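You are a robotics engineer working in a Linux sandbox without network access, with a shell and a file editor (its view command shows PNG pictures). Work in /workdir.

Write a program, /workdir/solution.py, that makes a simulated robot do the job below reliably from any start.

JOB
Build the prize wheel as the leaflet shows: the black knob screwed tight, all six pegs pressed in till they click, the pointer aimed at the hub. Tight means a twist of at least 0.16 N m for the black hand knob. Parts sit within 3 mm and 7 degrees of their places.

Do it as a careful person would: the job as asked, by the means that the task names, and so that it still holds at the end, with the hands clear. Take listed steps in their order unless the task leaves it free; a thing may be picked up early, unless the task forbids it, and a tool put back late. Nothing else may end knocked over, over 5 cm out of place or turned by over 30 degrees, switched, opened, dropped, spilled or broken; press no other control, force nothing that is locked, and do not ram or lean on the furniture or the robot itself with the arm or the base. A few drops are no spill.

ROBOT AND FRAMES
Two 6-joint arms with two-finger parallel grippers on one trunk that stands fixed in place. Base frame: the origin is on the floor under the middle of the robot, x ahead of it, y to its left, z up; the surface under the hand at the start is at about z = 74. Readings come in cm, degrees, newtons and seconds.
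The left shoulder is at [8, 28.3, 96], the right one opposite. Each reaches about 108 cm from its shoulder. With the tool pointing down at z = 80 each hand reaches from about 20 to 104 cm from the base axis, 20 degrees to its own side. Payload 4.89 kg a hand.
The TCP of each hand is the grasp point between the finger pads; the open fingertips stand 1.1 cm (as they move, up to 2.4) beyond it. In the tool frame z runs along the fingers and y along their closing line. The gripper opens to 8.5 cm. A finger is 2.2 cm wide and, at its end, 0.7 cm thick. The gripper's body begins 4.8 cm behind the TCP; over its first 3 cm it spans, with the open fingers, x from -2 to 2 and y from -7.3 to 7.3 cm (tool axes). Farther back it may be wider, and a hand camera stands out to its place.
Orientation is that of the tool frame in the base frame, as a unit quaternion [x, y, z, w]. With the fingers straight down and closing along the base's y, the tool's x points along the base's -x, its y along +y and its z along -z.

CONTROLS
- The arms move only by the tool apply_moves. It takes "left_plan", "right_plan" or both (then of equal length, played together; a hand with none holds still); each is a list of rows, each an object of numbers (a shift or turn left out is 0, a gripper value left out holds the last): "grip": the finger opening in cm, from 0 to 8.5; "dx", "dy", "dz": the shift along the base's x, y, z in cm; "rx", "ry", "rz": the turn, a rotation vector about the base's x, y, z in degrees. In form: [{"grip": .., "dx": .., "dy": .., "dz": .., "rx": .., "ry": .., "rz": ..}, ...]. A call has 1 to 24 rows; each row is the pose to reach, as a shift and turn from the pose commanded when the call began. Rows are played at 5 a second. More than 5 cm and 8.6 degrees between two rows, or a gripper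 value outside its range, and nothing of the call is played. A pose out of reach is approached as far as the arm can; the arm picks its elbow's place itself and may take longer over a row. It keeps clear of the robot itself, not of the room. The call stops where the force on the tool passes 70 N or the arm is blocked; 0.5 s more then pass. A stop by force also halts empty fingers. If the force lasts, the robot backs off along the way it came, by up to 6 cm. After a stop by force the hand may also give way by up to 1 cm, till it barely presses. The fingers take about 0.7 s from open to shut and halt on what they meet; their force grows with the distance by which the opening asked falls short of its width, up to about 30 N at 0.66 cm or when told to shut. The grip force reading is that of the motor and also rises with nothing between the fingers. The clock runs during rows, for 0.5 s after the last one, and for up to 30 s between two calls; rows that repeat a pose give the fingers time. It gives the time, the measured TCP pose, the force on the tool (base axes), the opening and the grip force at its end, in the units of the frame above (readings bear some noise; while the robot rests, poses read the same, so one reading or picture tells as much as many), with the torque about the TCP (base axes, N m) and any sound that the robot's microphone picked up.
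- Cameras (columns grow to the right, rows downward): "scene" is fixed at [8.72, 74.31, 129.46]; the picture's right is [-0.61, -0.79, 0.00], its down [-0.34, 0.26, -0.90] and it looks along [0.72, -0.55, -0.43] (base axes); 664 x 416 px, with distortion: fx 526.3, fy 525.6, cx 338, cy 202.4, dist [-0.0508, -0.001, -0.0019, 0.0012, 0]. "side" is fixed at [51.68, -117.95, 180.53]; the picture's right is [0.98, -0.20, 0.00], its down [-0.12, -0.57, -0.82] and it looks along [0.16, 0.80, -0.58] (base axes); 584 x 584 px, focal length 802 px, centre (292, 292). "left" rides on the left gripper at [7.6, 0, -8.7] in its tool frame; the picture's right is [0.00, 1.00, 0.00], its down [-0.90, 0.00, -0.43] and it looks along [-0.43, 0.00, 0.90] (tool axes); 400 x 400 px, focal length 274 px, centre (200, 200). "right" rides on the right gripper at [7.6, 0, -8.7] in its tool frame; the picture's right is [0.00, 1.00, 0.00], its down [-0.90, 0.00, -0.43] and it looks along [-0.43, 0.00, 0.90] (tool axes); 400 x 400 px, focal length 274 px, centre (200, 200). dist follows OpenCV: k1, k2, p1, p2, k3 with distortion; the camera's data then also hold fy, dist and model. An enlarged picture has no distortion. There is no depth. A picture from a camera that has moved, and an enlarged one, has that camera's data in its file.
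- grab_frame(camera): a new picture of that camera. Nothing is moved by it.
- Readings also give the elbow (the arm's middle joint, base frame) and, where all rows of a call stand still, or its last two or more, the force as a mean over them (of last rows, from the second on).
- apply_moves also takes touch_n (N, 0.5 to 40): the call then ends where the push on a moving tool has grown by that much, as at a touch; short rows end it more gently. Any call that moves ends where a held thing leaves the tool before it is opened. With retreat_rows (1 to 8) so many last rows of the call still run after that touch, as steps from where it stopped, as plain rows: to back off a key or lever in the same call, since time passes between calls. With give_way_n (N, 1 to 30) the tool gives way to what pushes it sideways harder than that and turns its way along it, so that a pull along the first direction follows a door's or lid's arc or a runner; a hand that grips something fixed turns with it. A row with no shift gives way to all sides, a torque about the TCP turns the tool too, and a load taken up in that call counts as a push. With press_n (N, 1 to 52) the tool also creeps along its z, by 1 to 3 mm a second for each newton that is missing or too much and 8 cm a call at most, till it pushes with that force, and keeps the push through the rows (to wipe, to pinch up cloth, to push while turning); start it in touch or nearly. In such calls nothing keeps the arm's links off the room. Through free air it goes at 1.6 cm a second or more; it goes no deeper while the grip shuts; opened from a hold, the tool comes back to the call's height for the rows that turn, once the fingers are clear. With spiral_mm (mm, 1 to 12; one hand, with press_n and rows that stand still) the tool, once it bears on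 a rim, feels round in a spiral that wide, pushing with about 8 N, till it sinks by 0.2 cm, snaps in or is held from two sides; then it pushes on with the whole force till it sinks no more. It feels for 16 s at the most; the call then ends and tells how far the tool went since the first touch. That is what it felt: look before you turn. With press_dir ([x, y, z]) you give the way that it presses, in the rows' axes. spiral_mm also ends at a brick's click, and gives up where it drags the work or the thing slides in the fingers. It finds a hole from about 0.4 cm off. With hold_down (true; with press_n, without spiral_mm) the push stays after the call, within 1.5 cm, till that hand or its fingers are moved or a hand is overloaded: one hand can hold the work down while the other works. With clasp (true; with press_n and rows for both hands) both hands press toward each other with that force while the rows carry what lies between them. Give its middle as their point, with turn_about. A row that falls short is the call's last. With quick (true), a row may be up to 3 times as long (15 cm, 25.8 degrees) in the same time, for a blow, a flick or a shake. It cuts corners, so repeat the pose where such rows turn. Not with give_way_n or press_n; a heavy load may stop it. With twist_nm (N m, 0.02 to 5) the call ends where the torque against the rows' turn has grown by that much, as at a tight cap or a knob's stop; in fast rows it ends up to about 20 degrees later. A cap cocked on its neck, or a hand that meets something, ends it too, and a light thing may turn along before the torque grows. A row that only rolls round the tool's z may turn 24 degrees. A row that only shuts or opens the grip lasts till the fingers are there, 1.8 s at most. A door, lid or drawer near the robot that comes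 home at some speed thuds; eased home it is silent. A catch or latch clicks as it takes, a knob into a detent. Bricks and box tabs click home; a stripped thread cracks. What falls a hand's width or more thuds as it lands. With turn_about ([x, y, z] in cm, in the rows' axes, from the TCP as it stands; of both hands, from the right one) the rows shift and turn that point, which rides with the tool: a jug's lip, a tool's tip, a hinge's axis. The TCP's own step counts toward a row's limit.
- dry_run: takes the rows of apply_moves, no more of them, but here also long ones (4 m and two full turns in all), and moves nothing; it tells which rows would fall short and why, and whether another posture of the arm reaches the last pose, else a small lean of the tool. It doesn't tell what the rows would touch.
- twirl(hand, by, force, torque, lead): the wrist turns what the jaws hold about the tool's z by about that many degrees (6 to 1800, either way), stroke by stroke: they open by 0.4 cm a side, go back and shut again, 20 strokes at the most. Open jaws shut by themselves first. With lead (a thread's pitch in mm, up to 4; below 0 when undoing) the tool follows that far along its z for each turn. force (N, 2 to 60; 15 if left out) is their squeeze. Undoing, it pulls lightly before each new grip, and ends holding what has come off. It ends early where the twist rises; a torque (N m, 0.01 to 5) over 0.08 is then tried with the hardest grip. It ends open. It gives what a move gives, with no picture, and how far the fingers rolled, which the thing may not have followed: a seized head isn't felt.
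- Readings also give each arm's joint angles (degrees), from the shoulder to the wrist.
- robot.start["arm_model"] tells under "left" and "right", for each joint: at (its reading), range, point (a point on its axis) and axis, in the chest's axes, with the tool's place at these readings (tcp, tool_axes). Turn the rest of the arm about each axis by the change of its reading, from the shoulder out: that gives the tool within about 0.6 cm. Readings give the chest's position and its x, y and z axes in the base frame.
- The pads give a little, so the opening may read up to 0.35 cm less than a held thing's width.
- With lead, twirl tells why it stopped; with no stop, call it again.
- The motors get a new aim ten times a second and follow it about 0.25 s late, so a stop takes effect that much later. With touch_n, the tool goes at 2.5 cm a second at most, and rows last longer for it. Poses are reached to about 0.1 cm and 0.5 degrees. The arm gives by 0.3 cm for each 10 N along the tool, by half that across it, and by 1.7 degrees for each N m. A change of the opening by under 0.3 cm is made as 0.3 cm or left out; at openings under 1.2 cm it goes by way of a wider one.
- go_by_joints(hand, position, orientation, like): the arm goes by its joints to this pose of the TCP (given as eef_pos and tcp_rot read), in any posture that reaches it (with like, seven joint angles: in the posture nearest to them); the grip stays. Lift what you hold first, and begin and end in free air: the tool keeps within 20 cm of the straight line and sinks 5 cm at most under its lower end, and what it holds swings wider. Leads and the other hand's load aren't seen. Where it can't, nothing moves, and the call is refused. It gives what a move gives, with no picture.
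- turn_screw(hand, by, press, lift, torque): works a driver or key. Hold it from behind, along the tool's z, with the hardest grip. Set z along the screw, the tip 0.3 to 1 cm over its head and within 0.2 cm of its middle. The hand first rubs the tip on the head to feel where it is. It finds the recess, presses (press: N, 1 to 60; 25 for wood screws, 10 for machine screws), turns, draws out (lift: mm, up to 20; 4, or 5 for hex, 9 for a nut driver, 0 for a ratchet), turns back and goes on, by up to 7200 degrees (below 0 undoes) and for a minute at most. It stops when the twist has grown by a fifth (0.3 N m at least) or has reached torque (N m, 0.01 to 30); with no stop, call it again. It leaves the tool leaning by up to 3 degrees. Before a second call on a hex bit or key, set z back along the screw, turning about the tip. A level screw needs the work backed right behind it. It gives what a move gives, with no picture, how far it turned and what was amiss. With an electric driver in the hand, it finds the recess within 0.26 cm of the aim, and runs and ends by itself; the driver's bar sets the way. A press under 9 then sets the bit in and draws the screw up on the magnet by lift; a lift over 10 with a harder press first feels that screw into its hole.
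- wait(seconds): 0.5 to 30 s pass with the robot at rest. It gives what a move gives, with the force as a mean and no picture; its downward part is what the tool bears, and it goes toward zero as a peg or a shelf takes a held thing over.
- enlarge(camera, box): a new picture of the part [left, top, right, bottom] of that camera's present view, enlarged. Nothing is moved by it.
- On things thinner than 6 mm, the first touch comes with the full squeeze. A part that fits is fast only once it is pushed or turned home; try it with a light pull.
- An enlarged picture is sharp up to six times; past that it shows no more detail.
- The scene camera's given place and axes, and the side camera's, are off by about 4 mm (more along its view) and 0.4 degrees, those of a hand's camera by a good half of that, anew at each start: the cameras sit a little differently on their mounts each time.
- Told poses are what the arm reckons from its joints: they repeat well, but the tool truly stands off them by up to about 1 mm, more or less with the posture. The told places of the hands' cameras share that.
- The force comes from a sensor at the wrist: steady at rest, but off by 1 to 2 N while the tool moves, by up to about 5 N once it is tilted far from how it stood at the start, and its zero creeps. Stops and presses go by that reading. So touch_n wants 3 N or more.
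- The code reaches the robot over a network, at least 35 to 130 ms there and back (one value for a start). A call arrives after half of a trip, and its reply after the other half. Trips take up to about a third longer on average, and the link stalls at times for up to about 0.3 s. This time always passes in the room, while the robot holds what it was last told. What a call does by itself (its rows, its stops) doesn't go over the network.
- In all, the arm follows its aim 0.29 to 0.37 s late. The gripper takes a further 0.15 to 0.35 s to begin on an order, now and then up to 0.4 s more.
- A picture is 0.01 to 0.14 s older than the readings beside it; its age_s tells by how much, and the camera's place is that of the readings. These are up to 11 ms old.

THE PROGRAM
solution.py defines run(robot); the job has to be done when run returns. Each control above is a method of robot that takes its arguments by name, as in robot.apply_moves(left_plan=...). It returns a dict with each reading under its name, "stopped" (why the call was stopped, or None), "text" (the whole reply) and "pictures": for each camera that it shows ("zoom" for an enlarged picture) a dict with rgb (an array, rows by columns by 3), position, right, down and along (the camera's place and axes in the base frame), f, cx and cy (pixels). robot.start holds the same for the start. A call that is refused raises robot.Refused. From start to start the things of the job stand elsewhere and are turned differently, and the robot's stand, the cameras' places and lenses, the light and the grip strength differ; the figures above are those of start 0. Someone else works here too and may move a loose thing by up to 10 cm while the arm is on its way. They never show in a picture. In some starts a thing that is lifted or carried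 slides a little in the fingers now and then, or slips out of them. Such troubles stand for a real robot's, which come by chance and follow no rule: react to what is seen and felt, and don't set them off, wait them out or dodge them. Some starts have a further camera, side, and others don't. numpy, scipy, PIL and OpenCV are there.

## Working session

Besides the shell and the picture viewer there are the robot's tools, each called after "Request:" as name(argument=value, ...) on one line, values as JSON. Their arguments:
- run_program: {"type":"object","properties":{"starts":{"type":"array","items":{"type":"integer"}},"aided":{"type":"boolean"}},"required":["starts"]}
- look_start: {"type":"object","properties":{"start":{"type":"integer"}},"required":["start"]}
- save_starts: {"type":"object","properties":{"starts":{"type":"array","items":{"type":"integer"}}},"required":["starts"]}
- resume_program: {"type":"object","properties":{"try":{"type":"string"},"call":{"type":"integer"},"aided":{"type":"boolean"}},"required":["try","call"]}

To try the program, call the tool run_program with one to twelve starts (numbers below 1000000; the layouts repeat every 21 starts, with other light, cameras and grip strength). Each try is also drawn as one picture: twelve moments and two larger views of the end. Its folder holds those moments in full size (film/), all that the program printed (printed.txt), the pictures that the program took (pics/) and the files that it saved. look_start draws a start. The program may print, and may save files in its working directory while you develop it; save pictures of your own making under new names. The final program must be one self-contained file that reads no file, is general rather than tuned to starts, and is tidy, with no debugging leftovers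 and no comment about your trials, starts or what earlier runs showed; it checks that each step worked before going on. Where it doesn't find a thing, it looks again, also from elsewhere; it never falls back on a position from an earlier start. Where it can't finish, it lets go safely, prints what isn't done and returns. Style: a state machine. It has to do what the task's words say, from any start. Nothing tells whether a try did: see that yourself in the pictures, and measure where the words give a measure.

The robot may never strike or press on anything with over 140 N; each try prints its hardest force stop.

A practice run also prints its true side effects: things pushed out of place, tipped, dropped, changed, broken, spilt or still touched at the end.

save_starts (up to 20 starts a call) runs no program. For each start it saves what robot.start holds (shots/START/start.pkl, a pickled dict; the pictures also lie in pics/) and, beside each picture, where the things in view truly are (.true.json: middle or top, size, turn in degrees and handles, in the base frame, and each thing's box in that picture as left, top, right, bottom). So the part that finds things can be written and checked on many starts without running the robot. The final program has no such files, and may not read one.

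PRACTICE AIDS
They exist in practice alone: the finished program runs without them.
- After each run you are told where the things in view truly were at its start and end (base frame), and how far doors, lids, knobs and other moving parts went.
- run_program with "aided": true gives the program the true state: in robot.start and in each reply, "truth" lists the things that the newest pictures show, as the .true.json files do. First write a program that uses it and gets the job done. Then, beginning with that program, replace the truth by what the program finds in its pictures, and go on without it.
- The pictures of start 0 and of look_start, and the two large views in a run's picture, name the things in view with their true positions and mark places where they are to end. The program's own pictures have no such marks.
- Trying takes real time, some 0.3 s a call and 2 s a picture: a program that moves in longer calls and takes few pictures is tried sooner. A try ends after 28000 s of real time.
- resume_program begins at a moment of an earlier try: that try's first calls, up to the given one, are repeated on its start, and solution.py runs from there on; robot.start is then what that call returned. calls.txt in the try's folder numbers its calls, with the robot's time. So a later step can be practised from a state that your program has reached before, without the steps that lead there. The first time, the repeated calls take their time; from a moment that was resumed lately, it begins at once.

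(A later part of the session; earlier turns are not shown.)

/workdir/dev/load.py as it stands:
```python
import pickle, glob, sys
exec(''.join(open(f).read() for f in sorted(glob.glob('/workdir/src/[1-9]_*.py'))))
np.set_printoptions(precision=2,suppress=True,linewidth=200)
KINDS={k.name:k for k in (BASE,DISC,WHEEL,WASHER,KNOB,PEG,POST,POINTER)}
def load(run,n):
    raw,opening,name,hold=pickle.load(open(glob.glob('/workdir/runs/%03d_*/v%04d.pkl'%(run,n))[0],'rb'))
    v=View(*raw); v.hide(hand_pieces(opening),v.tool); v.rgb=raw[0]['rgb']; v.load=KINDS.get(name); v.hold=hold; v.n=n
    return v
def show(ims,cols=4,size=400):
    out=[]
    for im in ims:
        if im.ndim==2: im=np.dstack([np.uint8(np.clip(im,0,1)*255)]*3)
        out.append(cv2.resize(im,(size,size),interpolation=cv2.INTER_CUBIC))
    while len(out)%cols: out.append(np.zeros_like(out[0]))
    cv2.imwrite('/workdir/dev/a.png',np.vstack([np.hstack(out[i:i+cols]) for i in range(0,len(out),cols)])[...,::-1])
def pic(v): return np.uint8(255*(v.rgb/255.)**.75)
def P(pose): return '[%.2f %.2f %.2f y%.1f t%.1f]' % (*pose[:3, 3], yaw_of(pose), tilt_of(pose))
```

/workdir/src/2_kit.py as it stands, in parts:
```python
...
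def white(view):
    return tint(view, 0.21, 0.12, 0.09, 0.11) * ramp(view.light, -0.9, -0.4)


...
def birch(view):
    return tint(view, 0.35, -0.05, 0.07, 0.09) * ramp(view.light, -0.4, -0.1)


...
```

View /workdir/start0/pics/000_scene.png

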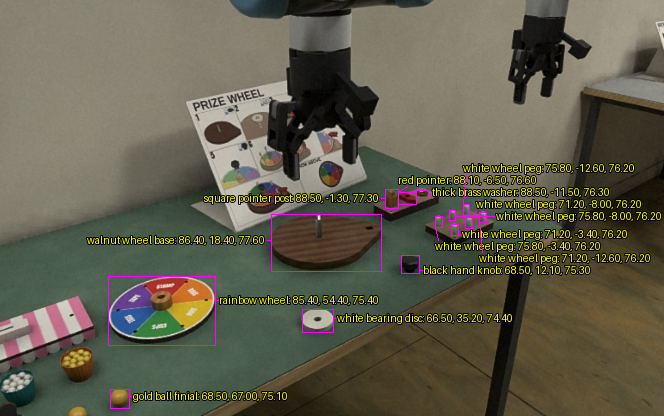

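```bash
cd /workdir; ls runs/010_start7 | grep -v '^[fv]0' ; cut -c1-230 runs/010_start7/printed.txt | sed -n 1,260p
```

```text
calls.txt
film
film.png
pics
printed.txt
solution.py
== survey   cpu 1
   #1 t2 r  [43.98 -46.02 25.99 y-26.3 l0.2] F[-0.4  0.5 -0.1] T[-0.06, -0.05, 0.02] o8.53  
   #2 t5 l  [75.02 36.03 23.05 y6.2 l-0.1] F[-0.2 -0.3 -0.1] T[0.02, -0.05, -0.01] o8.53  
   #4 t8 l  [44.01 45.95 25.98 y26.7 l-0.1] F[ 0.6  0.  -0.2] T[0.0, 0.08, 0.0] o8.53  
   #5 t11 r  [76.00 -17.92 23.04 y8.6 l0.1] F[-0.9  0.2 -0.8] T[-0.02, -0.13, 0.02] o8.53  
   base [80.15 -2.14 0.00 y60.0 t0.0]
    disc [74.54 37.55 0.00 y0.0 t0.0] 0.99
    disc [110.78 21.60 0.00 y0.0 t0.0] 0.74
    wheel [91.25 30.70 0.00 y-140.0 t0.0] 0.68
    post [88.36 31.18 3.80 y70.0 t0.0] 0.68
    peg [71.20 -18.11 1.55 y0.0 t0.0] 0.91
    peg [71.16 -27.28 1.55 y0.0 t0.0] 0.90
    peg [75.77 -27.30 1.55 y0.0 t0.0] 0.90
    peg [75.79 -22.74 1.55 y0.0 t0.0] 0.89
    peg [75.77 -18.13 1.55 y0.0 t0.0] 0.89
    peg [71.18 -22.69 1.55 y0.0 t0.0] 0.89
    knob [65.12 -5.26 -0.00 y10.0 t0.0] 0.92
    pointer [88.40 -21.26 2.05 y0.0 t0.0] 0.86
    post [88.24 -16.11 2.05 y10.0 t0.0] 0.70
    washer [88.36 -26.21 2.05 y0.0 t0.0] 0.76
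== calibrate   cpu 2
   #7 t13 r  [71.22 -18.16 17.58 y9.1 l0.0] F[ 0.1 -0.9 -0.8] T[0.15, 0.04, 0.02] o8.53  
      fit v8 white q1.00 [ 0. -0. -0.  0. -0. -0.]
        -> [71.18 -18.15 1.55 y-0.0 t0.0]
   #9 t14 r  [71.22 -18.18 18.72 y9.1 l0.0] F[-0.2 -0.3 -0.1] T[0.04, -0.01, -0.02] o8.53  
   #11 t17 r  [75.82 -16.44 11.68 y73.7 l-0.1] F[-0.9 -0.7  0.5] T[0.13, -0.13, -0.01] o8.53  
   #13 t19 r  [64.64 -19.63 13.10 y38.9 l25.0] F[-1.4 -1.3 -0.4] T[0.18, -0.19, 0.01] o8.53  
   #15 t22 r  [77.11 -24.80 13.03 y-21.1 l-14.9] F[-1.1 -1.8 -1.6] T[0.25, -0.08, -0.06] o8.53  
   #17 t25 r  [76.15 -18.47 11.70 y-55.9 l0.0] F[ 0.2 -0.7  0.5] T[0.08, 0.03, 0.02] o8.53  
   #19 t28 r  [71.18 -18.19 8.70 y8.9 l0.2] F[-0.4 -0.4 -0.7] T[0.05, -0.05, 0.02] o8.53  
      fit v10 white q0.93 [ 0.03 -0.28  0.06 -0.28  0.11 -0.27  0.17  0.04 -0.24]
   #21 t31 r  [44.00 -45.93 26.00 y-26.2 l0.1] F[ 0.   0.2 -0.5] T[-0.03, 0.0, -0.01] o8.53  
   #22 t34 l  [74.50 37.55 16.03 y7.3 l-0.2] F[-0.3  0.5  0.1] T[-0.08, -0.04, 0.0] o8.53  
      fit v23 white q0.95 [-0.04  0.   -0.   -0.    0.   -0.  ]
        -> [74.48 37.55 -0.00 y-0.0 t0.0]
   #24 t35 l  [74.53 37.51 16.49 y7.3 l-0.1] F[ 0.  -0.1 -0.1] T[0.0, 0.0, -0.01] o8.53  
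   #26 t38 l  [79.14 39.25 9.49 y72.4 l0.2] F[-0.2  0.2  0.2] T[-0.03, -0.04, 0.02] o8.53  
   #28 t40 l  [67.95 36.27 10.99 y37.7 l25.0] F[ 0.1  0.9 -0.7] T[-0.05, -0.05, -0.06] o8.53  
   #30 t44 l  [80.27 30.82 10.85 y-22.5 l-15.3] F[ 0.3 -0.3  0. ] T[0.02, 0.06, 0.01] o8.53  
   #32 t46 l  [79.48 37.17 9.57 y-57.4 l-0.2] F[-0.3 -0.4  0.4] T[0.05, -0.05, -0.02] o8.53  
   #34 t48 l  [74.49 37.58 6.48 y7.5 l0.2] F[ 0.3  0.5 -0.5] T[-0.07, 0.03, 0.01] o8.53  
      fit v25 white q0.95 [ 0.13  0.1   0.03 -0.04  0.23 -0.06  0.18  0.35 -0.26]
   #36 t52 l  [80.14 -2.16 20.98 y-21.7 l-0.1] F[-0.6  0.5  0.2] T[-0.08, -0.07, -0.01] o8.53  
      fit v37 walnut q0.17 [ 0.5   1.22 -0.    0.    0.   -3.6 ]
        -> [80.65 -0.92 -0.00 y56.4 t0.0]
   #39 t54 l  [80.76 0.78 20.93 y-19.7 l-0.0] F[-0.6 -0.1  0. ] T[0.0, -0.09, 0.0] o8.53  
      fit v40 walnut q1.00 [-0.08  0.2  -0.    0.    0.   -0.31]
        -> [80.73 0.94 -0.00 y-96.3 t0.0]
   tables [np.float64(74.02641209201812), np.float64(74.06330035277965)]
== choose   cpu 3
== find disc  cpu 3
   #41 t57 l  [74.49 37.61 13.33 y14.9 l-0.0] F[-0.2  0.5  0. ] T[-0.1, -0.04, 0.01] o6.44  
      fit v42 white q0.97 [-0.05 -0.01  0.    0.   -0.    0.  ]
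        -> [74.61 37.67 0.00 y0.0 t0.0]
== pick disc  cpu 3
   #43 t59 l  [74.56 37.69 4.86 y14.9 l-0.0] F[-0.1  0.2  0.1] T[-0.03, -0.02, 0.02] o6.44  
      fit v44 white q0.98 [-0.09 -0.01 -0.    0.    0.   -0.  ]
        -> [74.61 37.65 -0.00 y-0.0 t0.0]
   #45 t60 l  [74.60 37.60 3.35 y14.9 l-0.0] F[0.  0.3 0.8] T[-0.05, 0.0, 0.01] o6.44  
   #46 t62 l {'touch_n': 8} [74.64 37.61 2.09 y14.9 l-0.0] F[ 0.1 -0.1  0.3] T[-0.02, 0.0, 0.0] o6.44  
   #47 t64 l  [74.64 37.61 2.13 y14.9 l0.0] F[ 0.  -0.1  0.1] T[0.01, -0.02, 0.0] o5.13  
      fit v48 white q0.96 [-0.04  0.07 -0.21  0.  ]
   #49 t65 l  [74.65 37.61 2.91 y14.9 l-0.0] F[-0.6  0.4  0. ] T[-0.07, -0.09, 0.0] o5.13  
== aim disc  cpu 3
   #50 t70 l  [80.74 0.95 11.15 y-21.2 l-0.1] F[-0.4  0.8  0.1] T[-0.15, -0.05, 0.02] o5.13  
   #51 t71 l  [80.75 0.94 11.15 y-21.2 l-0.1] F[-0.8  0.2 -0.1] T[-0.07, -0.11, 0.01] o5.13  
      fit v53 white q0.96 [-0.07  0.13 -0.62  0.  ]
      fit v52 walnut q1.00 [ 0.   -0.05 -0.    0.    0.    0.18]
        -> [80.73 0.89 -0.00 y-96.1 t0.0]
== insert disc  cpu 3
   #54 t73 l  [80.78 0.94 9.77 y-21.2 l-0.1] F[-0.7  0.1  0.1] T[-0.03, -0.12, 0.02] o5.13  
   #55 t77 l {'touch_n': 6} [80.75 0.90 4.86 y-21.2 l-0.1] F[0.  0.1 0. ] T[-0.04, 0.0, 0.01] o5.13  
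   #56 t79 l {'touch_n': 6} [80.77 0.89 4.14 y-21.2 l-0.1] F[-0.1  0.3 -0.1] T[-0.06, -0.02, -0.01] o5.13  
GAP 0.010047533040331569
   #57 t80 l  [80.77 0.89 4.14 y-21.2 l-0.1] F[-0.1  0.4  0.1] T[-0.08, -0.02, -0.01] o5.83  
   #58 t82 l  [80.76 0.89 5.19 y-21.2 l-0.1] F[0.4 0.3 0. ] T[-0.05, 0.06, 0.0] o5.83  
== check disc  cpu 3
   #59 t84 l  [80.75 0.87 21.01 y-19.7 l-0.1] F[0.9 0.1 0. ] T[-0.04, 0.11, 0.0] o5.83  
      fit v60 walnut q1.00 [-0.02  0.03 -0.    0.    0.   -0.2 ]
        -> [80.71 0.93 -0.00 y-96.3 t0.0]
== choose disc  cpu 4
== find wheel  cpu 4
   #61 t86 l  [91.23 30.72 16.43 y-15.3 l0.0] F[-0.1  0.4 -0.3] T[-0.06, -0.02, 0.0] o4.52  
      fit v62 painted q0.95 [ 0.05 -0.15  0.   -0.   -0.    0.98]
        -> [91.20 30.82 0.00 y-139.9 t0.0]
== pick wheel  cpu 4
   #63 t88 l  [91.20 30.81 7.10 y-15.3 l0.1] F[0.  0.2 0.7] T[-0.06, 0.0, 0.0] o4.52  
      fit v64 painted q0.94 [-0.1  -0.11 -0.   -0.   -0.   -0.38]
        -> [91.24 30.75 -0.00 y-139.8 t0.0]
   #65 t90 l  [91.24 30.70 5.60 y-15.3 l0.1] F[-0.5  0.2 -0.1] T[-0.04, -0.09, 0.01] o4.52  
   #66 t92 l {'touch_n': 8} [91.22 30.70 3.47 y-15.3 l0.1] F[-0.5 -0.1  0.5] T[0.01, -0.07, 0.02] o4.52  
   #67 t94 l  [91.21 30.71 3.47 y-15.1 l0.0] F[-0.8 -0.4  1.3] T[0.13, -0.01, 0.03] o3.36  
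      fit v68 painted q0.96 [ 0.01  0.06 -0.09  0.11]
   #69 t95 l  [91.22 30.71 4.24 y-15.1 l0.0] F[-0.4  0.  -1.6] T[-0.03, -0.03, -0.01] o3.36  
== aim wheel  cpu 4
   #70 t100 l  [78.28 5.33 13.31 y28.4 l0.0] F[ 0.   0.2 -1.5] T[-0.05, -0.02, 0.0] o3.36  
   #72 t101 l  [83.08 -3.47 13.30 y28.4 l0.0] F[-0.4  0.4 -1.7] T[-0.07, -0.06, 0.0] o3.36  
      fit v74 painted q0.93 [0.01 0.06 0.08 0.11]
      fit v71 walnut q0.97 [ 0.03 -0.05 -0.   -0.   -0.    0.24]
        -> [80.75 0.88 -0.00 y-96.1 t0.0]
== insert wheel  cpu 4
   #75 t104 l  [80.74 0.92 11.07 y28.8 l0.0] F[ 0.  -0.2 -1.9] T[0.03, -0.01, 0.02] o3.36  
   #76 t108 l {'touch_n': 6} [80.73 0.92 6.28 y28.8 l0.0] F[ 0.  -0.4 -0.5] T[0.01, 0.0, 0.02] o3.36  
   #77 t109 l {'touch_n': 6} [80.73 0.92 6.28 y28.8 l0.0] F[-0.1  0.1 -0.4] T[-0.04, 0.0, 0.02] o3.36  
GAP 0.010093032431154114
   #78 t111 l  [80.73 0.92 6.28 y28.8 l0.0] F[ 0.1 -0.1  0.6] T[0.0, 0.02, 0.02] o3.92  
   #79 t112 l  [80.74 0.92 9.31 y28.8 l-0.0] F[ 0.1 -0.2 -1.1] T[0.03, 0.0, 0.0] o3.92  
== check wheel  cpu 4
   #80 t115 l  [80.75 0.85 21.03 y-19.9 l0.1] F[-0.1 -0.4 -0.8] T[0.03, -0.01, -0.01] o3.92  
      fit v81 painted q0.94 [-0.08  0.06  0.   -0.   -0.    0.06]
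        -> [80.67 0.94 2.80 y-96.0 t0.0]
      fit v81 walnut q0.99 [-0.01  0.04 -0.    0.    0.   -0.24]
        -> [80.74 0.92 -0.00 y-96.3 t0.0]
== choose wheel  cpu 4
== find washer  cpu 4
   #82 t119 l  [43.99 45.98 26.01 y26.2 l-0.1] F[-0.1 -0.1 -0.4] T[0.01, -0.02, 0.01] o3.92  
   #83 t123 r  [88.30 -26.18 14.72 y60.1 l-0.1] F[-0.2 -0.6  0. ] T[0.05, -0.02, 0.02] o4.00  
      fit v84 brass q0.62 [-0.02 -0.04 -0.   -0.    0.   -0.  ]
        -> [88.52 -26.52 2.05 y-0.0 t0.0]
== pick washer  cpu 5
   #85 t125 r  [88.53 -26.56 6.86 y60.0 l-0.1] F[-0.3 -0.6  0. ] T[0.08, -0.04, 0.01] o4.00  
      fit v86 brass q0.90 [-0. -0. -0. -0.  0.  0.]
        -> [88.54 -26.49 2.05 y0.0 t0.0]
   #87 t126 r  [88.51 -26.46 5.38 y60.0 l-0.1] F[-0.3  0.1  0.2] T[-0.03, -0.01, 0.04] o4.00  
   #88 t127 r {'touch_n': 8} [88.51 -26.48 4.44 y60.0 l-0.1] F[-0.5  0.1  0.3] T[-0.04, -0.03, 0.03] o4.00  
   #89 t129 r  [88.52 -26.48 4.44 y60.0 l-0.1] F[-0.4 -0.2  0.7] T[0.0, -0.02, 0.02] o2.81  
      fit v90 brass q0.93 [-0.08  0.15 -1.1   0.  ]
   #91 t130 r  [88.52 -26.46 5.20 y60.0 l-0.1] F[-0.4 -0.3 -0.6] T[0.02, -0.04, 0.0] o2.81  
== aim washer  cpu 5
   #92 t134 r  [80.74 0.91 11.95 y23.8 l-0.1] F[-0.7 -0.2 -0.3] T[0.0, -0.1, 0.02] o2.81  
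      fit v94 brass q0.86 [-0.05  0.12 -0.14 -0.  ]
      fit v93 painted q0.90 [ 0.03 -0.08  0.    0.   -0.    0.03]
        -> [80.70 0.86 2.80 y-96.0 t0.0]
      fit v93 walnut q0.96 [-0.03 -0.07 -0.   -0.    0.   -0.09]
        -> [80.71 0.85 -0.00 y-96.4 t0.0]
== insert washer  cpu 5
   #95 t136 r  [80.71 0.78 9.99 y23.8 l-0.1] F[-0.4  0.  -0.6] T[-0.01, -0.06, 0.04] o2.81  
   #96 t139 r {'touch_n': 6} [80.74 0.89 7.97 y23.8 l-0.1] F[ 0.  -0.2 -0.7] T[0.02, -0.06, 0.03] o2.81  
GAP -0.02003290373949529
   #97 t140 r  [80.74 0.89 7.98 y23.8 l-0.1] F[-0.2 -0.4 -0.4] T[0.03, -0.03, 0.03] o3.36  
   #98 t141 r  [80.75 0.88 8.73 y23.8 l-0.1] F[-0.8 -1.1  0.1] T[0.14, -0.11, -0.01] o3.36  
== check washer  cpu 5
   #99 t143 r  [80.73 0.88 21.04 y21.1 l0.2] F[ 0.1 -0.8 -0.7] T[0.1, 0.01, 0.01] o3.36  
      fit v100 painted q0.83 [-0.06 -0.01  0.    0.   -0.   -0.19]
        -> [80.65 0.85 2.80 y-96.2 t0.0]
      fit v100 walnut q0.97 [-0.02 -0.02  0.   -0.    0.    0.09]
        -> [80.70 0.83 -0.00 y-96.3 t0.0]
== choose washer  cpu 5
== find knob  cpu 5
   #101 t147 r  [43.95 -45.98 25.99 y-26.5 l0.1] F[-0.4  0.3 -0.9] T[-0.06, -0.04, -0.02] o3.36  
   #102 t151 l  [65.08 -5.29 12.91 y-19.9 l-0.0] F[ 0.1  0.3 -0.7] T[-0.06, 0.03, 0.0] o4.73  
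      fit v103 black q1.00 [ 0.   -0.   -0.    0.    0.    3.98]
        -> [65.01 -5.42 -0.00 y14.0 t0.0]
== pick knob  cpu 5
   #104 t153 l  [65.01 -5.45 6.86 y-16.3 l0.1] F[-0.2 -0.4  0.2] T[0.06, -0.03, 0.01] o4.73  
      fit v105 black q0.93 [ 0.14 -0.13 -0.    0.   -0.    4.11]
        -> [65.04 -5.42 -0.00 y14.1 t0.0]
   #106 t154 l  [64.99 -5.45 5.39 y-15.7 l0.1] F[-0.2  0.2  0.4] T[-0.05, -0.03, 0.01] o4.73  
   #107 t156 l {'touch_n': 8} [64.99 -5.44 3.24 y-15.7 l0.1] F[-0.3 -0.2  0.3] T[0.02, -0.06, 0.0] o4.73  
   #108 t158 l  [64.99 -5.44 3.24 y-15.7 l0.1] F[-0.2 -0.5  0.4] T[0.06, -0.06, 0.0] o3.51  
      fit v109 black q0.86 [ 0.02 -0.01 -0.53 -0.  ]
   #110 t160 l  [64.99 -5.44 4.04 y-15.7 l0.1] F[-0.1 -0.3 -1.3] T[0.03, -0.02, -0.03] o3.51  
== aim knob  cpu 6
   #111 t163 l  [80.66 0.78 13.99 y-6.2 l0.3] F[-0.8 -0.2 -0.4] T[0.02, -0.13, 0.0] o3.51  
      fit v113 black q0.88 [-0.04  0.08 -0.9   0.  ]
      fit v112 painted q0.89 [ 0.08  0.05  0.   -0.   -0.   -0.09]
        -> [80.73 0.90 2.80 y-96.3 t0.0]
      fit v112 walnut q1.00 [ 0.07  0.06 -0.    0.   -0.    0.01]
        -> [80.76 0.89 -0.00 y-96.3 t0.0]
      fit v114 brass q0.99 [-0.06  0.01 -0.    0.    0.    0.  ]
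        -> [80.70 0.89 6.20 y-96.3 t0.0]
== insert knob  cpu 6
   #115 t165 l  [80.58 0.90 10.86 y-6.1 l0.3] F[ 0.2  0.1 -0.1] T[-0.05, 0.02, 0.0] o3.51  
   #116 t167 l {'touch_n': 6} [80.66 0.94 10.18 y-6.1 l0.2] F[0.3 0.2 0. ] T[-0.06, 0.02, 0.0] o3.51 STOP stopped in row 6 (left hand): the force on the tool changed by as much as was asked; the commanded pose now lies on the row'
GAP 0.7400635726341172
== tighten knob  cpu 6
   #117 t235 l {'hand': 'left', 'by': 1800, 'force': 20, 'torque': 0.25, 'lead': 1.25} [80.76 0.98 10.05 y-166.0 l0.0] F[ 0.4 -0.6 -0.5] T[0.08, 0.06, 0.0] o5.16  ['fingers rolled: 1060.0', 'strokes: 7']
GAP 0.6099165644120355
   #118 t302 l {'hand': 'left', 'by': 1800, 'force': 20, 'torque': 0.25, 'lead': 1.25} [80.71 1.01 9.88 y-165.4 l0.0] F[-0.3 -0.1 -0.9] T[0.0, -0.04, -0.01] o5.16  ['fingers rolled: 900.0', 'strokes: 6']
GAP 0.43987048439390186
   #119 t338 l {'hand': 'left', 'by': 1800, 'force': 20, 'torque': 0.25, 'lead': 1.25} [80.70 1.04 9.87 y-8.6 l0.2] F[-0.9  0.1 -0.8] T[-0.02, -0.13, -0.01] o5.16 STOP the twist at the wrist rose to the torque asked for ['fingers 
GAP 0.43007491508468476
   #120 t340 l  [80.70 1.05 9.87 y-8.6 l0.2] F[-0.9  0.4 -0.7] T[-0.05, -0.14, -0.01] o4.09  
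   #121 t342 l  [80.69 1.04 12.76 y-8.6 l0.2] F[-0.5  0.  -0.7] T[0.0, -0.08, -0.01] o4.09  
== check knob  cpu 6
   #122 t343 l  [80.76 0.91 20.98 y-19.9 l-0.2] F[-1.4  0.  -0.5] T[-0.03, -0.21, -0.01] o4.09  
      fit v123 painted q0.61 [-0.07  0.16  0.   -0.   -0.   -0.49]
        -> [80.66 1.06 2.80 y-96.8 t0.0]
      fit v123 walnut q1.00 [-0.04  0.15 -0.    0.   -0.   -8.84]
        -> [80.72 1.04 -0.00 y-105.2 t0.0]
== choose knob  cpu 6
== find peg  cpu 6
   #124 t349 l  [44.00 45.97 26.01 y26.3 l-0.1] F[-0.1 -0.4 -0.8] T[0.05, -0.04, -0.02] o4.09  
   #125 t352 r  [71.15 -18.10 13.85 y14.8 l-0.0] F[-0.9 -0.3 -0.4] T[0.02, -0.12, 0.02] o2.49  
      fit v126 white q1.00 [ 0.01 -0.   -0.    0.   -0.    0.  ]
        -> [71.20 -18.42 1.55 y0.0 t0.0]
== pick peg  cpu 8
   #127 t354 r  [71.16 -18.42 8.15 y0.3 l-0.0] F[ 0.4  0.3 -0.3] T[-0.04, 0.08, 0.01] o2.49  
      fit v128 white q1.00 [ 0.01  0.   -0.   -0.   -0.   -0.  ]
        -> [71.23 -18.41 1.55 y-0.0 t0.0]
   #129 t355 r  [71.18 -18.42 6.66 y0.3 l-0.0] F[-0.7 -0.1  0.4] T[0.04, -0.08, 0.03] o2.49  
   #130 t357 r {'touch_n': 8} [71.18 -18.44 4.37 y0.3 l-0.0] F[-0.3 -0.5  0. ] T[0.06, -0.03, 0.01] o2.49  
   #131 t359 r  [71.18 -18.45 4.37 y-0.2 l-0.2] F[-0.4  0.5  0.2] T[-0.06, -0.05, 0.01] o1.28  
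      fit v132 white q0.29 [-0.04  0.03  0.57 -0.  ]
   #133 t361 r  [71.21 -18.41 6.04 y-0.2 l-0.2] F[-0.4 -0.6 -0.3] T[0.09, -0.04, 0.0] o1.28  
== aim peg  cpu 8
   #134 t365 r  [86.53 -3.38 10.63 y8.0 l-0.3] F[-0.4  0.3  0.3] T[-0.02, -0.06, 0.04] o1.28  
      fit v136 white q0.66 [-0.1   0.12  1.11 -0.  ]
      fit v135 painted q0.67 [ 0.14 -0.09  0.    0.   -0.   -7.34]
        -> [80.80 0.97 2.80 y-104.1 t0.0]
      fit v135 walnut q1.00 [-0.1  -0.09 -0.    0.   -0.    0.27]
        -> [80.62 0.95 -0.00 y-104.9 t0.0]
      fit v137 dark q1.00 [-0.05  0.04  0.    0.   -0.    0.  ]
        -> [86.07 -4.14 3.80 y-104.1 t0.0]
== insert peg  cpu 8
   #138 t367 r  [85.97 -4.17 8.00 y0.8 l0.0] F[-0.1 -0.5  0.1] T[0.08, 0.02, 0.02] o1.28  
   #139 t369 r {'touch_n': 6} [85.98 -4.12 7.04 y0.8 l0.0] F[-0.2 -0.2  0.9] T[0.06, -0.03, 0.0] o1.28 STOP stopped in row 7 (right hand): the force on the tool changed by as much as was asked; the commanded pose now lies on the r
GAP 0.4201205534896051
   #140 t371 r {'press_n': 10} [86.03 -4.08 6.80 y0.8 l0.3] F[-0.6  2.   9.8] T[-0.04, 0.01, 0.01] o1.28  
GAP 0.1805827881976052
   #141 t374 r {'press_n': 15} [86.01 -4.06 6.34 y0.8 l0.3] F[-1.5  2.  14.4] T[-0.03, -0.07, 0.0] o1.28  ['heard: snap']
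GAP -0.27941721180238854
   #142 t375 r  [85.99 -4.07 6.29 y0.8 l0.2] F[-0.4 -0.2  0.5] T[0.04, -0.07, 0.02] o1.97  
   #143 t377 r  [85.99 -4.13 8.00 y0.8 l-0.2] F[-0.9 -0.4 -0.1] T[0.04, -0.12, 0.0] o1.97  
== check peg  cpu 8
   #144 t379 r  [80.66 0.87 20.94 y21.0 l-0.1] F[-0.8 -0.2  0.2] T[0.02, -0.12, 0.03] o1.97  
      fit v145 painted q0.80 [-0.23  0.01  0.    0.   -0.    0.54]
        -> [80.58 0.98 2.80 y-103.6 t0.0]
      fit v145 walnut q0.97 [ 0.06  0.02 -0.   -0.    0.   -0.27]
        -> [80.68 0.97 -0.00 y-105.2 t0.0]
== choose peg  cpu 8
== find peg  cpu 8
   #146 t384 r  [43.95 -46.02 25.89 y-26.3 l0.0] F[-0.5 -0.1 -0.3] T[0.02, -0.05, 0.03] o1.97  
   #147 t389 l  [74.29 -17.38 13.82 y-29.9 l7.5] F[-0.9  0.7 -0.9] T[-0.13, -0.13, -0.02] o2.49  
find: the peg is not where it was
== recover peg  cpu 10
   #149 t390 l  [74.32 -17.36 13.79 y-29.9 l7.5] F[-1.   0.6 -0.8] T[-0.11, -0.13, 0.0] o2.49  
   #150 t392 l  [72.61 -16.24 22.90 y-32.6 l4.8] F[-0.9  0.9 -0.5] T[-0.16, -0.11, -0.03] o8.47  
   #152 t394 l  [80.70 0.97 20.99 y-20.0 l0.0] F[-1.1  0.2 -0.7] T[-0.04, -0.15, -0.01] o8.47  
      fit v153 painted q0.82 [ 0.02  0.1   0.   -0.   -0.    0.16]
        -> [80.60 1.08 2.80 y-103.4 t0.0]
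      fit v153 walnut q1.00 [ 0.03  0.08 -0.    0.   -0.   -0.01]
        -> [80.71 1.05 -0.00 y-105.2 t0.0]
== choose peg  cpu 10
== find peg  cpu 10
   #154 t397 l  [70.09 -21.91 13.74 y-45.1 l7.3] F[-0.6  0.7 -0.1] T[-0.12, -0.07, -0.01] o2.49  
find: the peg is not where it was
== recover peg  cpu 11
   #156 t398 l  [70.10 -21.90 13.75 y-45.0 l7.4] F[-1.1  0.8 -0.3] T[-0.14, -0.13, 0.0] o2.49  
   #157 t400 l  [68.45 -20.69 22.88 y-36.7 l5.0] F[-0.9  0.5 -0.9] T[-0.09, -0.13, -0.01] o8.53  
   #159 t403 l  [80.75 1.02 21.03 y-19.9 l0.0] F[-1.4 -0.2  0.1] T[0.0, -0.19, -0.01] o8.53  
      fit v160 painted q0.83 [ 0.03  0.01  0.   -0.   -0.   -0.  ]
        -> [80.63 1.09 2.80 y-103.4 t0.0]
      fit v160 walnut q1.00 [ 0.04  0.01 -0.    0.   -0.    0.03]
        -> [80.75 1.06 -0.00 y-105.2 t0.0]
== choose peg  cpu 11
== find peg  cpu 11
   #161 t408 l  [44.01 45.97 25.99 y26.2 l-0.1] F[-0.5  0.2 -0.6] T[-0.06, -0.06, -0.01] o8.53  
   #162 t411 r  [75.52 -27.81 13.83 y-0.1 l2.4] F[-0.6  0.1  0.2] T[-0.01, -0.1, 0.04] o2.55  
      fit v163 white q1.00 [-0.01 -0.   -0.   -0.   -0.   -0.  ]
```

```bash
cd /workdir; sed -n 112,122p runs/010_start7/calls.txt | cut -c1-200; cp solution.py dev/sol_keep.py; cat > solution.py <<'EOF'
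import numpy as np
from scipy.spatial.transform import Rotation as Ro
def run(robot):
    def log(t, r):
        R=Ro.from_quat(r['left_tcp_rot']).as_matrix(); yaw=np.degrees(np.arctan2(R[1,1],R[0,1]))-90
        extra=[l for l in r['text'].split('\n') if l.strip() and not l.startswith(('left_','right_','chest','time_s','left joints','right joints','truth'))]
        print(t,'t%.0f'%r['time_s'],r['left_eef_pos'],'yaw %.1f'%yaw,'F',r['left_wrist_force'],'T',r['left_torque'],'o',r['left_opening'],'j',r['left_joint angles'][-1],[e[:160] for e in extra]); return r
    def mv(t,rows,**k): return log(t,robot.apply_moves(left_plan=rows,**k))
    log('start',robot.start)
    mv('press',[{}]*4,press_n=3,press_dir=[0,0,-1])
    mv('first',[{'rz':-150*i/15} for i in range(1,16)],press_n=3,press_dir=[0,0,-1])
    mv('pull',[{'dz':.05*i} for i in range(1,6)]+[{'dz':.25}]*3)
    mv('back',[{'dz':-.17}]*3)
    for s in range(9):
        mv('open',[{'grip':4.6}])
        mv('rewind',[{'rz':300*i/13} for i in range(1,14)])
        mv('shut',[{'grip':0}])
        r=mv('stroke%d'%s,[{'rz':-300*i/24,'dz':-.104*i/24} for i in range(1,25)],twist_nm=0.06)
        if r['stopped']:
            log('wait',robot.wait(seconds=1))
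            if s>4: break
    for i in range(14):
        r=mv('slow',[{'rz':-1},{'rz':-2},{'rz':-3},{'rz':-3},{'rz':-3},{'rz':-3}])
        if abs(r['left_torque'][2])>.45: break
    mv('open',[{'grip':4.6}])
    mv('up',[{'dz':3},{'dz':6}])
EOF
```

```text
112 163.1 s grab_frame
113 163.2 s enlarge
114 163.5 s enlarge
115 165.3 s apply_moves
116 167.1 s apply_moves
117 234.8 s twirl
118 302.2 s twirl
119 338.4 s twirl
120 339.9 s apply_moves
121 341.6 s apply_moves
122 343.1 s apply_moves
```

Request:
resume_program(try="010_start7", call=116)

```text
start 7: the program ran to its end; ended at 311 s after 49 calls; force stops 0; side effects: none; picture: runs/011_start7/film.png
truly, at the start (base frame, cm): walnut wheel base middle [80.5, -1.0, 77.6], turned -96.0 degrees; white bearing disc middle [74.6, 37.6, 74.4], turned -179.0 degrees; rainbow wheel middle [91.2, 30.7, 75.4], turned -140.0 degrees; thick brass washer middle [88.5, -26.5, 76.3], turned -90.0 degrees; square pointer post middle [88.5, -16.3, 77.3], turned -90.0 degrees; red pointer middle [88.1, -21.5, 76.6], turned 0.0 degrees; white wheel peg middle [71.2, -18.4, 76.2], turned -90.0 degrees; white wheel peg middle [75.8, -18.4, 76.2], turned -90.0 degrees; white wheel peg middle [71.2, -23.0, 76.2], turned -90.0 degrees; white wheel peg middle [75.8, -23.0, 76.2], turned -90.0 degrees; white wheel peg middle [71.2, -27.6, 76.2], turned -90.0 degrees; white wheel peg middle [75.8, -27.6, 76.2], turned -90.0 degrees; black hand knob middle [65.0, -5.4, 75.3], turned -46.0 degrees
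truly, at the end (base frame, cm): walnut wheel base middle [80.4, -1.0, 77.6], turned -96.0 degrees; white bearing disc middle [80.7, 0.9, 76.4], turned 146.0 degrees; rainbow wheel middle [80.7, 0.9, 78.2], turned -96.0 degrees; thick brass washer middle [80.6, 0.9, 79.8], turned -126.0 degrees; square pointer post middle [88.5, -16.3, 77.3], turned -90.0 degrees; red pointer middle [88.1, -21.5, 76.6], turned 0.0 degrees; white wheel peg middle [71.2, -18.4, 76.2], turned -90.0 degrees; white wheel peg middle [75.8, -18.4, 76.2], turned -90.0 degrees; white wheel peg middle [71.2, -23.0, 76.2], turned -90.0 degrees; white wheel peg middle [75.8, -23.0, 76.2], turned -90.0 degrees; white wheel peg middle [71.2, -27.6, 76.2], turned -90.0 degrees; white wheel peg middle [75.8, -27.6, 76.2], turned -90.0 degrees; black hand knob middle [80.6, 0.9, 81.5], turned -21.0 degrees; leaflet middle [116.0, 1.8, 87.3], turned -93.0 degrees
 -0.3] T [-0.01, -0.07, -0.01] o 4.55 j 163.7 []
shut t258 [80.64, 0.91, 83.63] yaw -216.1 F [-0.9, 0.4, -0.2] T [-0.06, -0.13, -0.01] o 3.51 j 163.7 []
stroke5 t268 [80.64, 0.91, 83.51] yaw -156.2 F [-0.6, 0.1, -0.8] T [-0.02, -0.09, 0.02] o 3.51 j -136.5 []
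open t269 [80.64, 0.92, 83.51] yaw -156.2 F [-0.5, 0.0, -0.7] T [-0.02, -0.06, -0.01] o 4.55 j -136.5 []
rewind t272 [80.65, 0.9, 83.52] yaw -215.9 F [-0.8, 0.1, -0.7] T [-0.03, -0.11, -0.02] o 4.55 j 163.9 []
shut t275 [80.65, 0.91, 83.52] yaw -216.1 F [-0.3, 0.8, 0.0] T [-0.02, -0.12, -0.02] o 3.51 j 163.7 []
stroke6 t280 [80.63, 0.91, 83.47] yaw -8.4 F [-0.3, 0.3, -0.7] T [-0.07, -0.01, -0.02] o 3.51 j 11.4 ['stopped in row 13 (left hand): the torque grew by the amount asked; the commanded pose is now the measured one']
wait t281 [80.63, 0.91, 83.47] yaw -8.3 F [0.0, 0.2, -0.7] T [-0.05, 0.02, -0.02] o 3.51 j 11.5 []
slow t283 [80.63, 0.91, 83.47] yaw -11.2 F [-0.8, -0.1, -0.5] T [0.0, -0.11, 0.02] o 3.51 j 8.6 []
slow t285 [80.63, 0.92, 83.47] yaw -14.1 F [-1.0, -0.2, -0.7] T [0.02, -0.13, 0.04] o 3.51 j 5.7 []
slow t287 [80.63, 0.92, 83.47] yaw -17.1 F [0.0, 0.5, -0.4] T [-0.09, 0.01, 0.02] o 3.51 j 2.7 []
slow t289 [80.63, 0.92, 83.47] yaw -20.0 F [-0.3, 0.5, -0.6] T [-0.06, -0.04, 0.02] o 3.51 j -0.2 []
slow t291 [80.63, 0.92, 83.47] yaw -23.0 F [-0.4, 0.1, -0.7] T [-0.02, -0.06, 0.03] o 3.51 j -3.2 []
slow t293 [80.63, 0.92, 83.46] yaw -25.9 F [-0.8, 0.4, -1.3] T [-0.05, -0.09, 0.03] o 3.51 j -6.1 []
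slow t295 [80.63, 0.92, 83.46] yaw -29.2 F [-0.8, 0.0, -0.9] T [0.0, -0.09, 0.02] o 3.51 j -9.4 []
slow t297 [80.63, 0.92, 83.46] yaw -32.2 F [-0.9, 0.3, -0.8] T [-0.04, -0.12, 0.03] o 3.51 j -12.3 []
slow t298 [80.63, 0.92, 83.46] yaw -35.1 F [-0.9, -0.2, -0.3] T [0.03, -0.13, 0.03] o 3.51 j -15.3 []
slow t300 [80.63, 0.92, 83.46] yaw -37.9 F [-0.3, 0.1, -0.6] T [-0.01, -0.02, 0.02] o 3.51 j -18.2 []
slow t302 [80.63, 0.92, 83.46] yaw -41.0 F [0.0, 0.1, -1.2] T [-0.05, 0.01, 0.06] o 3.51 j -21.2 []
slow t304 [80.63, 0.92, 83.46] yaw -43.8 F [-0.5, 0.0, -1.1] T [0.0, -0.07, 0.1] o 3.51 j -24.0 []
slow t306 [80.63, 0.92, 83.46] yaw -47.0 F [-0.5, 0.3, -1.2] T [-0.04, -0.05, 0.11] o 3.51 j -27.2 []
slow t308 [80.63, 0.92, 83.46] yaw -49.7 F [-0.4, 0.3, -0.7] T [-0.07, -0.05, 0.16] o 3.51 j -30.0 []
open t310 [80.64, 0.92, 83.46] yaw -50.2 F [-0.8, 0.3, -0.6] T [-0.06, -0.11, -0.01] o 4.55 j -30.5 []
up t311 [80.61, 0.91, 89.43] yaw -50.2 F [-0.5, 0.0, -1.4] T [-0.02, -0.06, -0.04] o 4.55 j -30.4 []
```

```bash
cd /workdir; cut -c1-260 runs/011_start7/printed.txt | head -34
```

```text
start t167 [80.66, 0.95, 84.23] yaw -6.1 F [0.3, 0.2, 0.0] T [-0.06, 0.02, 0.0] o 3.51 j 13.7 ["stopped in row 6 (left hand): the force on the tool changed by as much as was asked; the commanded pose now lies on the row's line, as far along as the tool got"]
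press t169 [80.66, 0.95, 84.23] yaw -6.1 F [2.7, 0.8, 3.5] T [-0.07, 0.05, 0.0] o 3.51 j 13.7 []
first t172 [80.74, 0.94, 84.18] yaw -156.0 F [2.4, -0.2, 2.7] T [0.07, 0.05, 0.04] o 3.51 j -136.3 []
pull t175 [80.7, 0.94, 84.18] yaw -156.0 F [2.5, 0.0, -2.4] T [0.04, -0.01, 0.03] o 3.51 j -136.3 []
back t176 [80.7, 0.94, 84.18] yaw -156.0 F [1.6, 2.7, 1.4] T [0.07, 0.02, 0.02] o 3.51 j -136.3 []
open t177 [80.65, 0.91, 84.08] yaw -156.0 F [-0.3, -0.3, -0.6] T [0.02, -0.03, 0.0] o 4.55 j -136.3 []
rewind t181 [80.67, 0.9, 84.12] yaw -216.1 F [-0.5, 0.4, -0.2] T [-0.08, -0.07, 0.02] o 4.55 j 163.6 []
shut t182 [80.7, 0.92, 84.15] yaw -216.4 F [0.4, 1.4, 0.1] T [-0.07, -0.04, 0.02] o 3.51 j 163.5 []
stroke0 t188 [80.68, 0.94, 84.06] yaw -156.5 F [1.9, 2.4, 2.3] T [-0.01, -0.06, 0.04] o 3.51 j -136.8 []
open t190 [80.68, 0.95, 84.06] yaw -156.7 F [-0.4, -0.3, -0.2] T [-0.01, -0.05, 0.0] o 4.55 j -137.0 []
rewind t194 [80.6, 0.87, 84.02] yaw -216.1 F [0.2, -0.2, -0.3] T [0.0, 0.04, 0.0] o 4.55 j 163.7 []
shut t195 [80.64, 0.92, 84.07] yaw -216.3 F [-0.5, 0.7, 2.1] T [-0.03, -0.06, 0.0] o 3.51 j 163.6 []
stroke1 t204 [80.63, 0.9, 83.96] yaw -156.3 F [-0.6, 0.1, 1.7] T [0.03, -0.08, 0.04] o 3.51 j -136.6 []
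open t205 [80.65, 0.91, 83.86] yaw -156.3 F [0.3, -0.2, -0.7] T [0.01, 0.03, 0.01] o 4.55 j -136.6 []
rewind t208 [80.67, 0.9, 83.9] yaw -216.1 F [-0.1, 0.1, -0.2] T [-0.02, -0.02, 0.0] o 4.55 j 163.6 []
shut t210 [80.65, 0.93, 83.91] yaw -216.3 F [0.3, 0.3, 0.0] T [0.01, -0.03, 0.01] o 3.51 j 163.5 []
stroke2 t220 [80.64, 0.94, 83.81] yaw -156.2 F [-0.2, -0.3, -0.5] T [0.02, -0.04, 0.04] o 3.51 j -136.5 []
open t221 [80.64, 0.95, 83.82] yaw -156.2 F [-0.3, -0.1, -0.4] T [0.0, -0.02, 0.01] o 4.55 j -136.5 []
rewind t224 [80.61, 0.92, 83.8] yaw -216.1 F [-0.5, -0.1, -0.5] T [0.01, -0.09, 0.0] o 4.55 j 163.6 []
shut t226 [80.63, 0.94, 83.83] yaw -216.3 F [-0.4, -0.2, -0.1] T [0.03, -0.1, 0.01] o 3.51 j 163.5 []
stroke3 t235 [80.63, 0.94, 83.71] yaw -156.0 F [-0.2, -0.3, -0.1] T [0.0, -0.07, 0.02] o 3.51 j -136.4 []
open t236 [80.63, 0.94, 83.71] yaw -156.0 F [-0.6, 0.0, -0.6] T [-0.02, -0.08, -0.01] o 4.55 j -136.3 []
rewind t239 [80.62, 0.92, 83.67] yaw -216.0 F [-0.2, -0.4, -0.9] T [0.04, -0.03, -0.02] o 4.55 j 163.7 []
shut t241 [80.63, 0.94, 83.68] yaw -216.1 F [-0.3, -0.4, -0.4] T [0.06, -0.04, -0.01] o 3.51 j 163.7 []
stroke4 t251 [80.64, 0.91, 83.6] yaw -156.2 F [-0.2, 0.4, -0.9] T [-0.07, -0.06, 0.04] o 3.51 j -136.5 []
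open t253 [80.64, 0.91, 83.61] yaw -156.2 F [-0.4, 0.5, -0.4] T [-0.09, -0.06, 0.0] o 4.55 j -136.5 []
rewind t256 [80.63, 0.9, 83.6] yaw -216.1 F [-0.6, -0.1, -0.3] T [-0.01, -0.07, -0.01] o 4.55 j 163.7 []
shut t258 [80.64, 0.91, 83.63] yaw -216.1 F [-0.9, 0.4, -0.2] T [-0.06, -0.13, -0.01] o 3.51 j 163.7 []
stroke5 t268 [80.64, 0.91, 83.51] yaw -156.2 F [-0.6, 0.1, -0.8] T [-0.02, -0.09, 0.02] o 3.51 j -136.5 []
open t269 [80.64, 0.92, 83.51] yaw -156.2 F [-0.5, 0.0, -0.7] T [-0.02, -0.06, -0.01] o 4.55 j -136.5 []
rewind t272 [80.65, 0.9, 83.52] yaw -215.9 F [-0.8, 0.1, -0.7] T [-0.03, -0.11, -0.02] o 4.55 j 163.9 []
shut t275 [80.65, 0.91, 83.52] yaw -216.1 F [-0.3, 0.8, 0.0] T [-0.02, -0.12, -0.02] o 3.51 j 163.7 []
stroke6 t280 [80.63, 0.91, 83.47] yaw -8.4 F [-0.3, 0.3, -0.7] T [-0.07, -0.01, -0.02] o 3.51 j 11.4 ['stopped in row 13 (left hand): the torque grew by the amount asked; the commanded pose is now the measured one']
wait t281 [80.63, 0.91, 83.47] yaw -8.3 F [0.0, 0.2, -0.7] T [-0.05, 0.02, -0.02] o 3.51 j 11.5 []
```

```bash
cd /workdir; cp dev/sol_keep.py solution.py; cat > dev/t11.py <<'EOF'
exec(open('/workdir/dev/load.py').read())
ims=[]
for n in (148,155,6,151,84,3):
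    v=load(10,n); ims+=[pic(v), white(v), (v.light+1)/2, birch(v)]
show(ims,8,240)
EOF
python3 dev/t11.py
```

```text
(no output)
```

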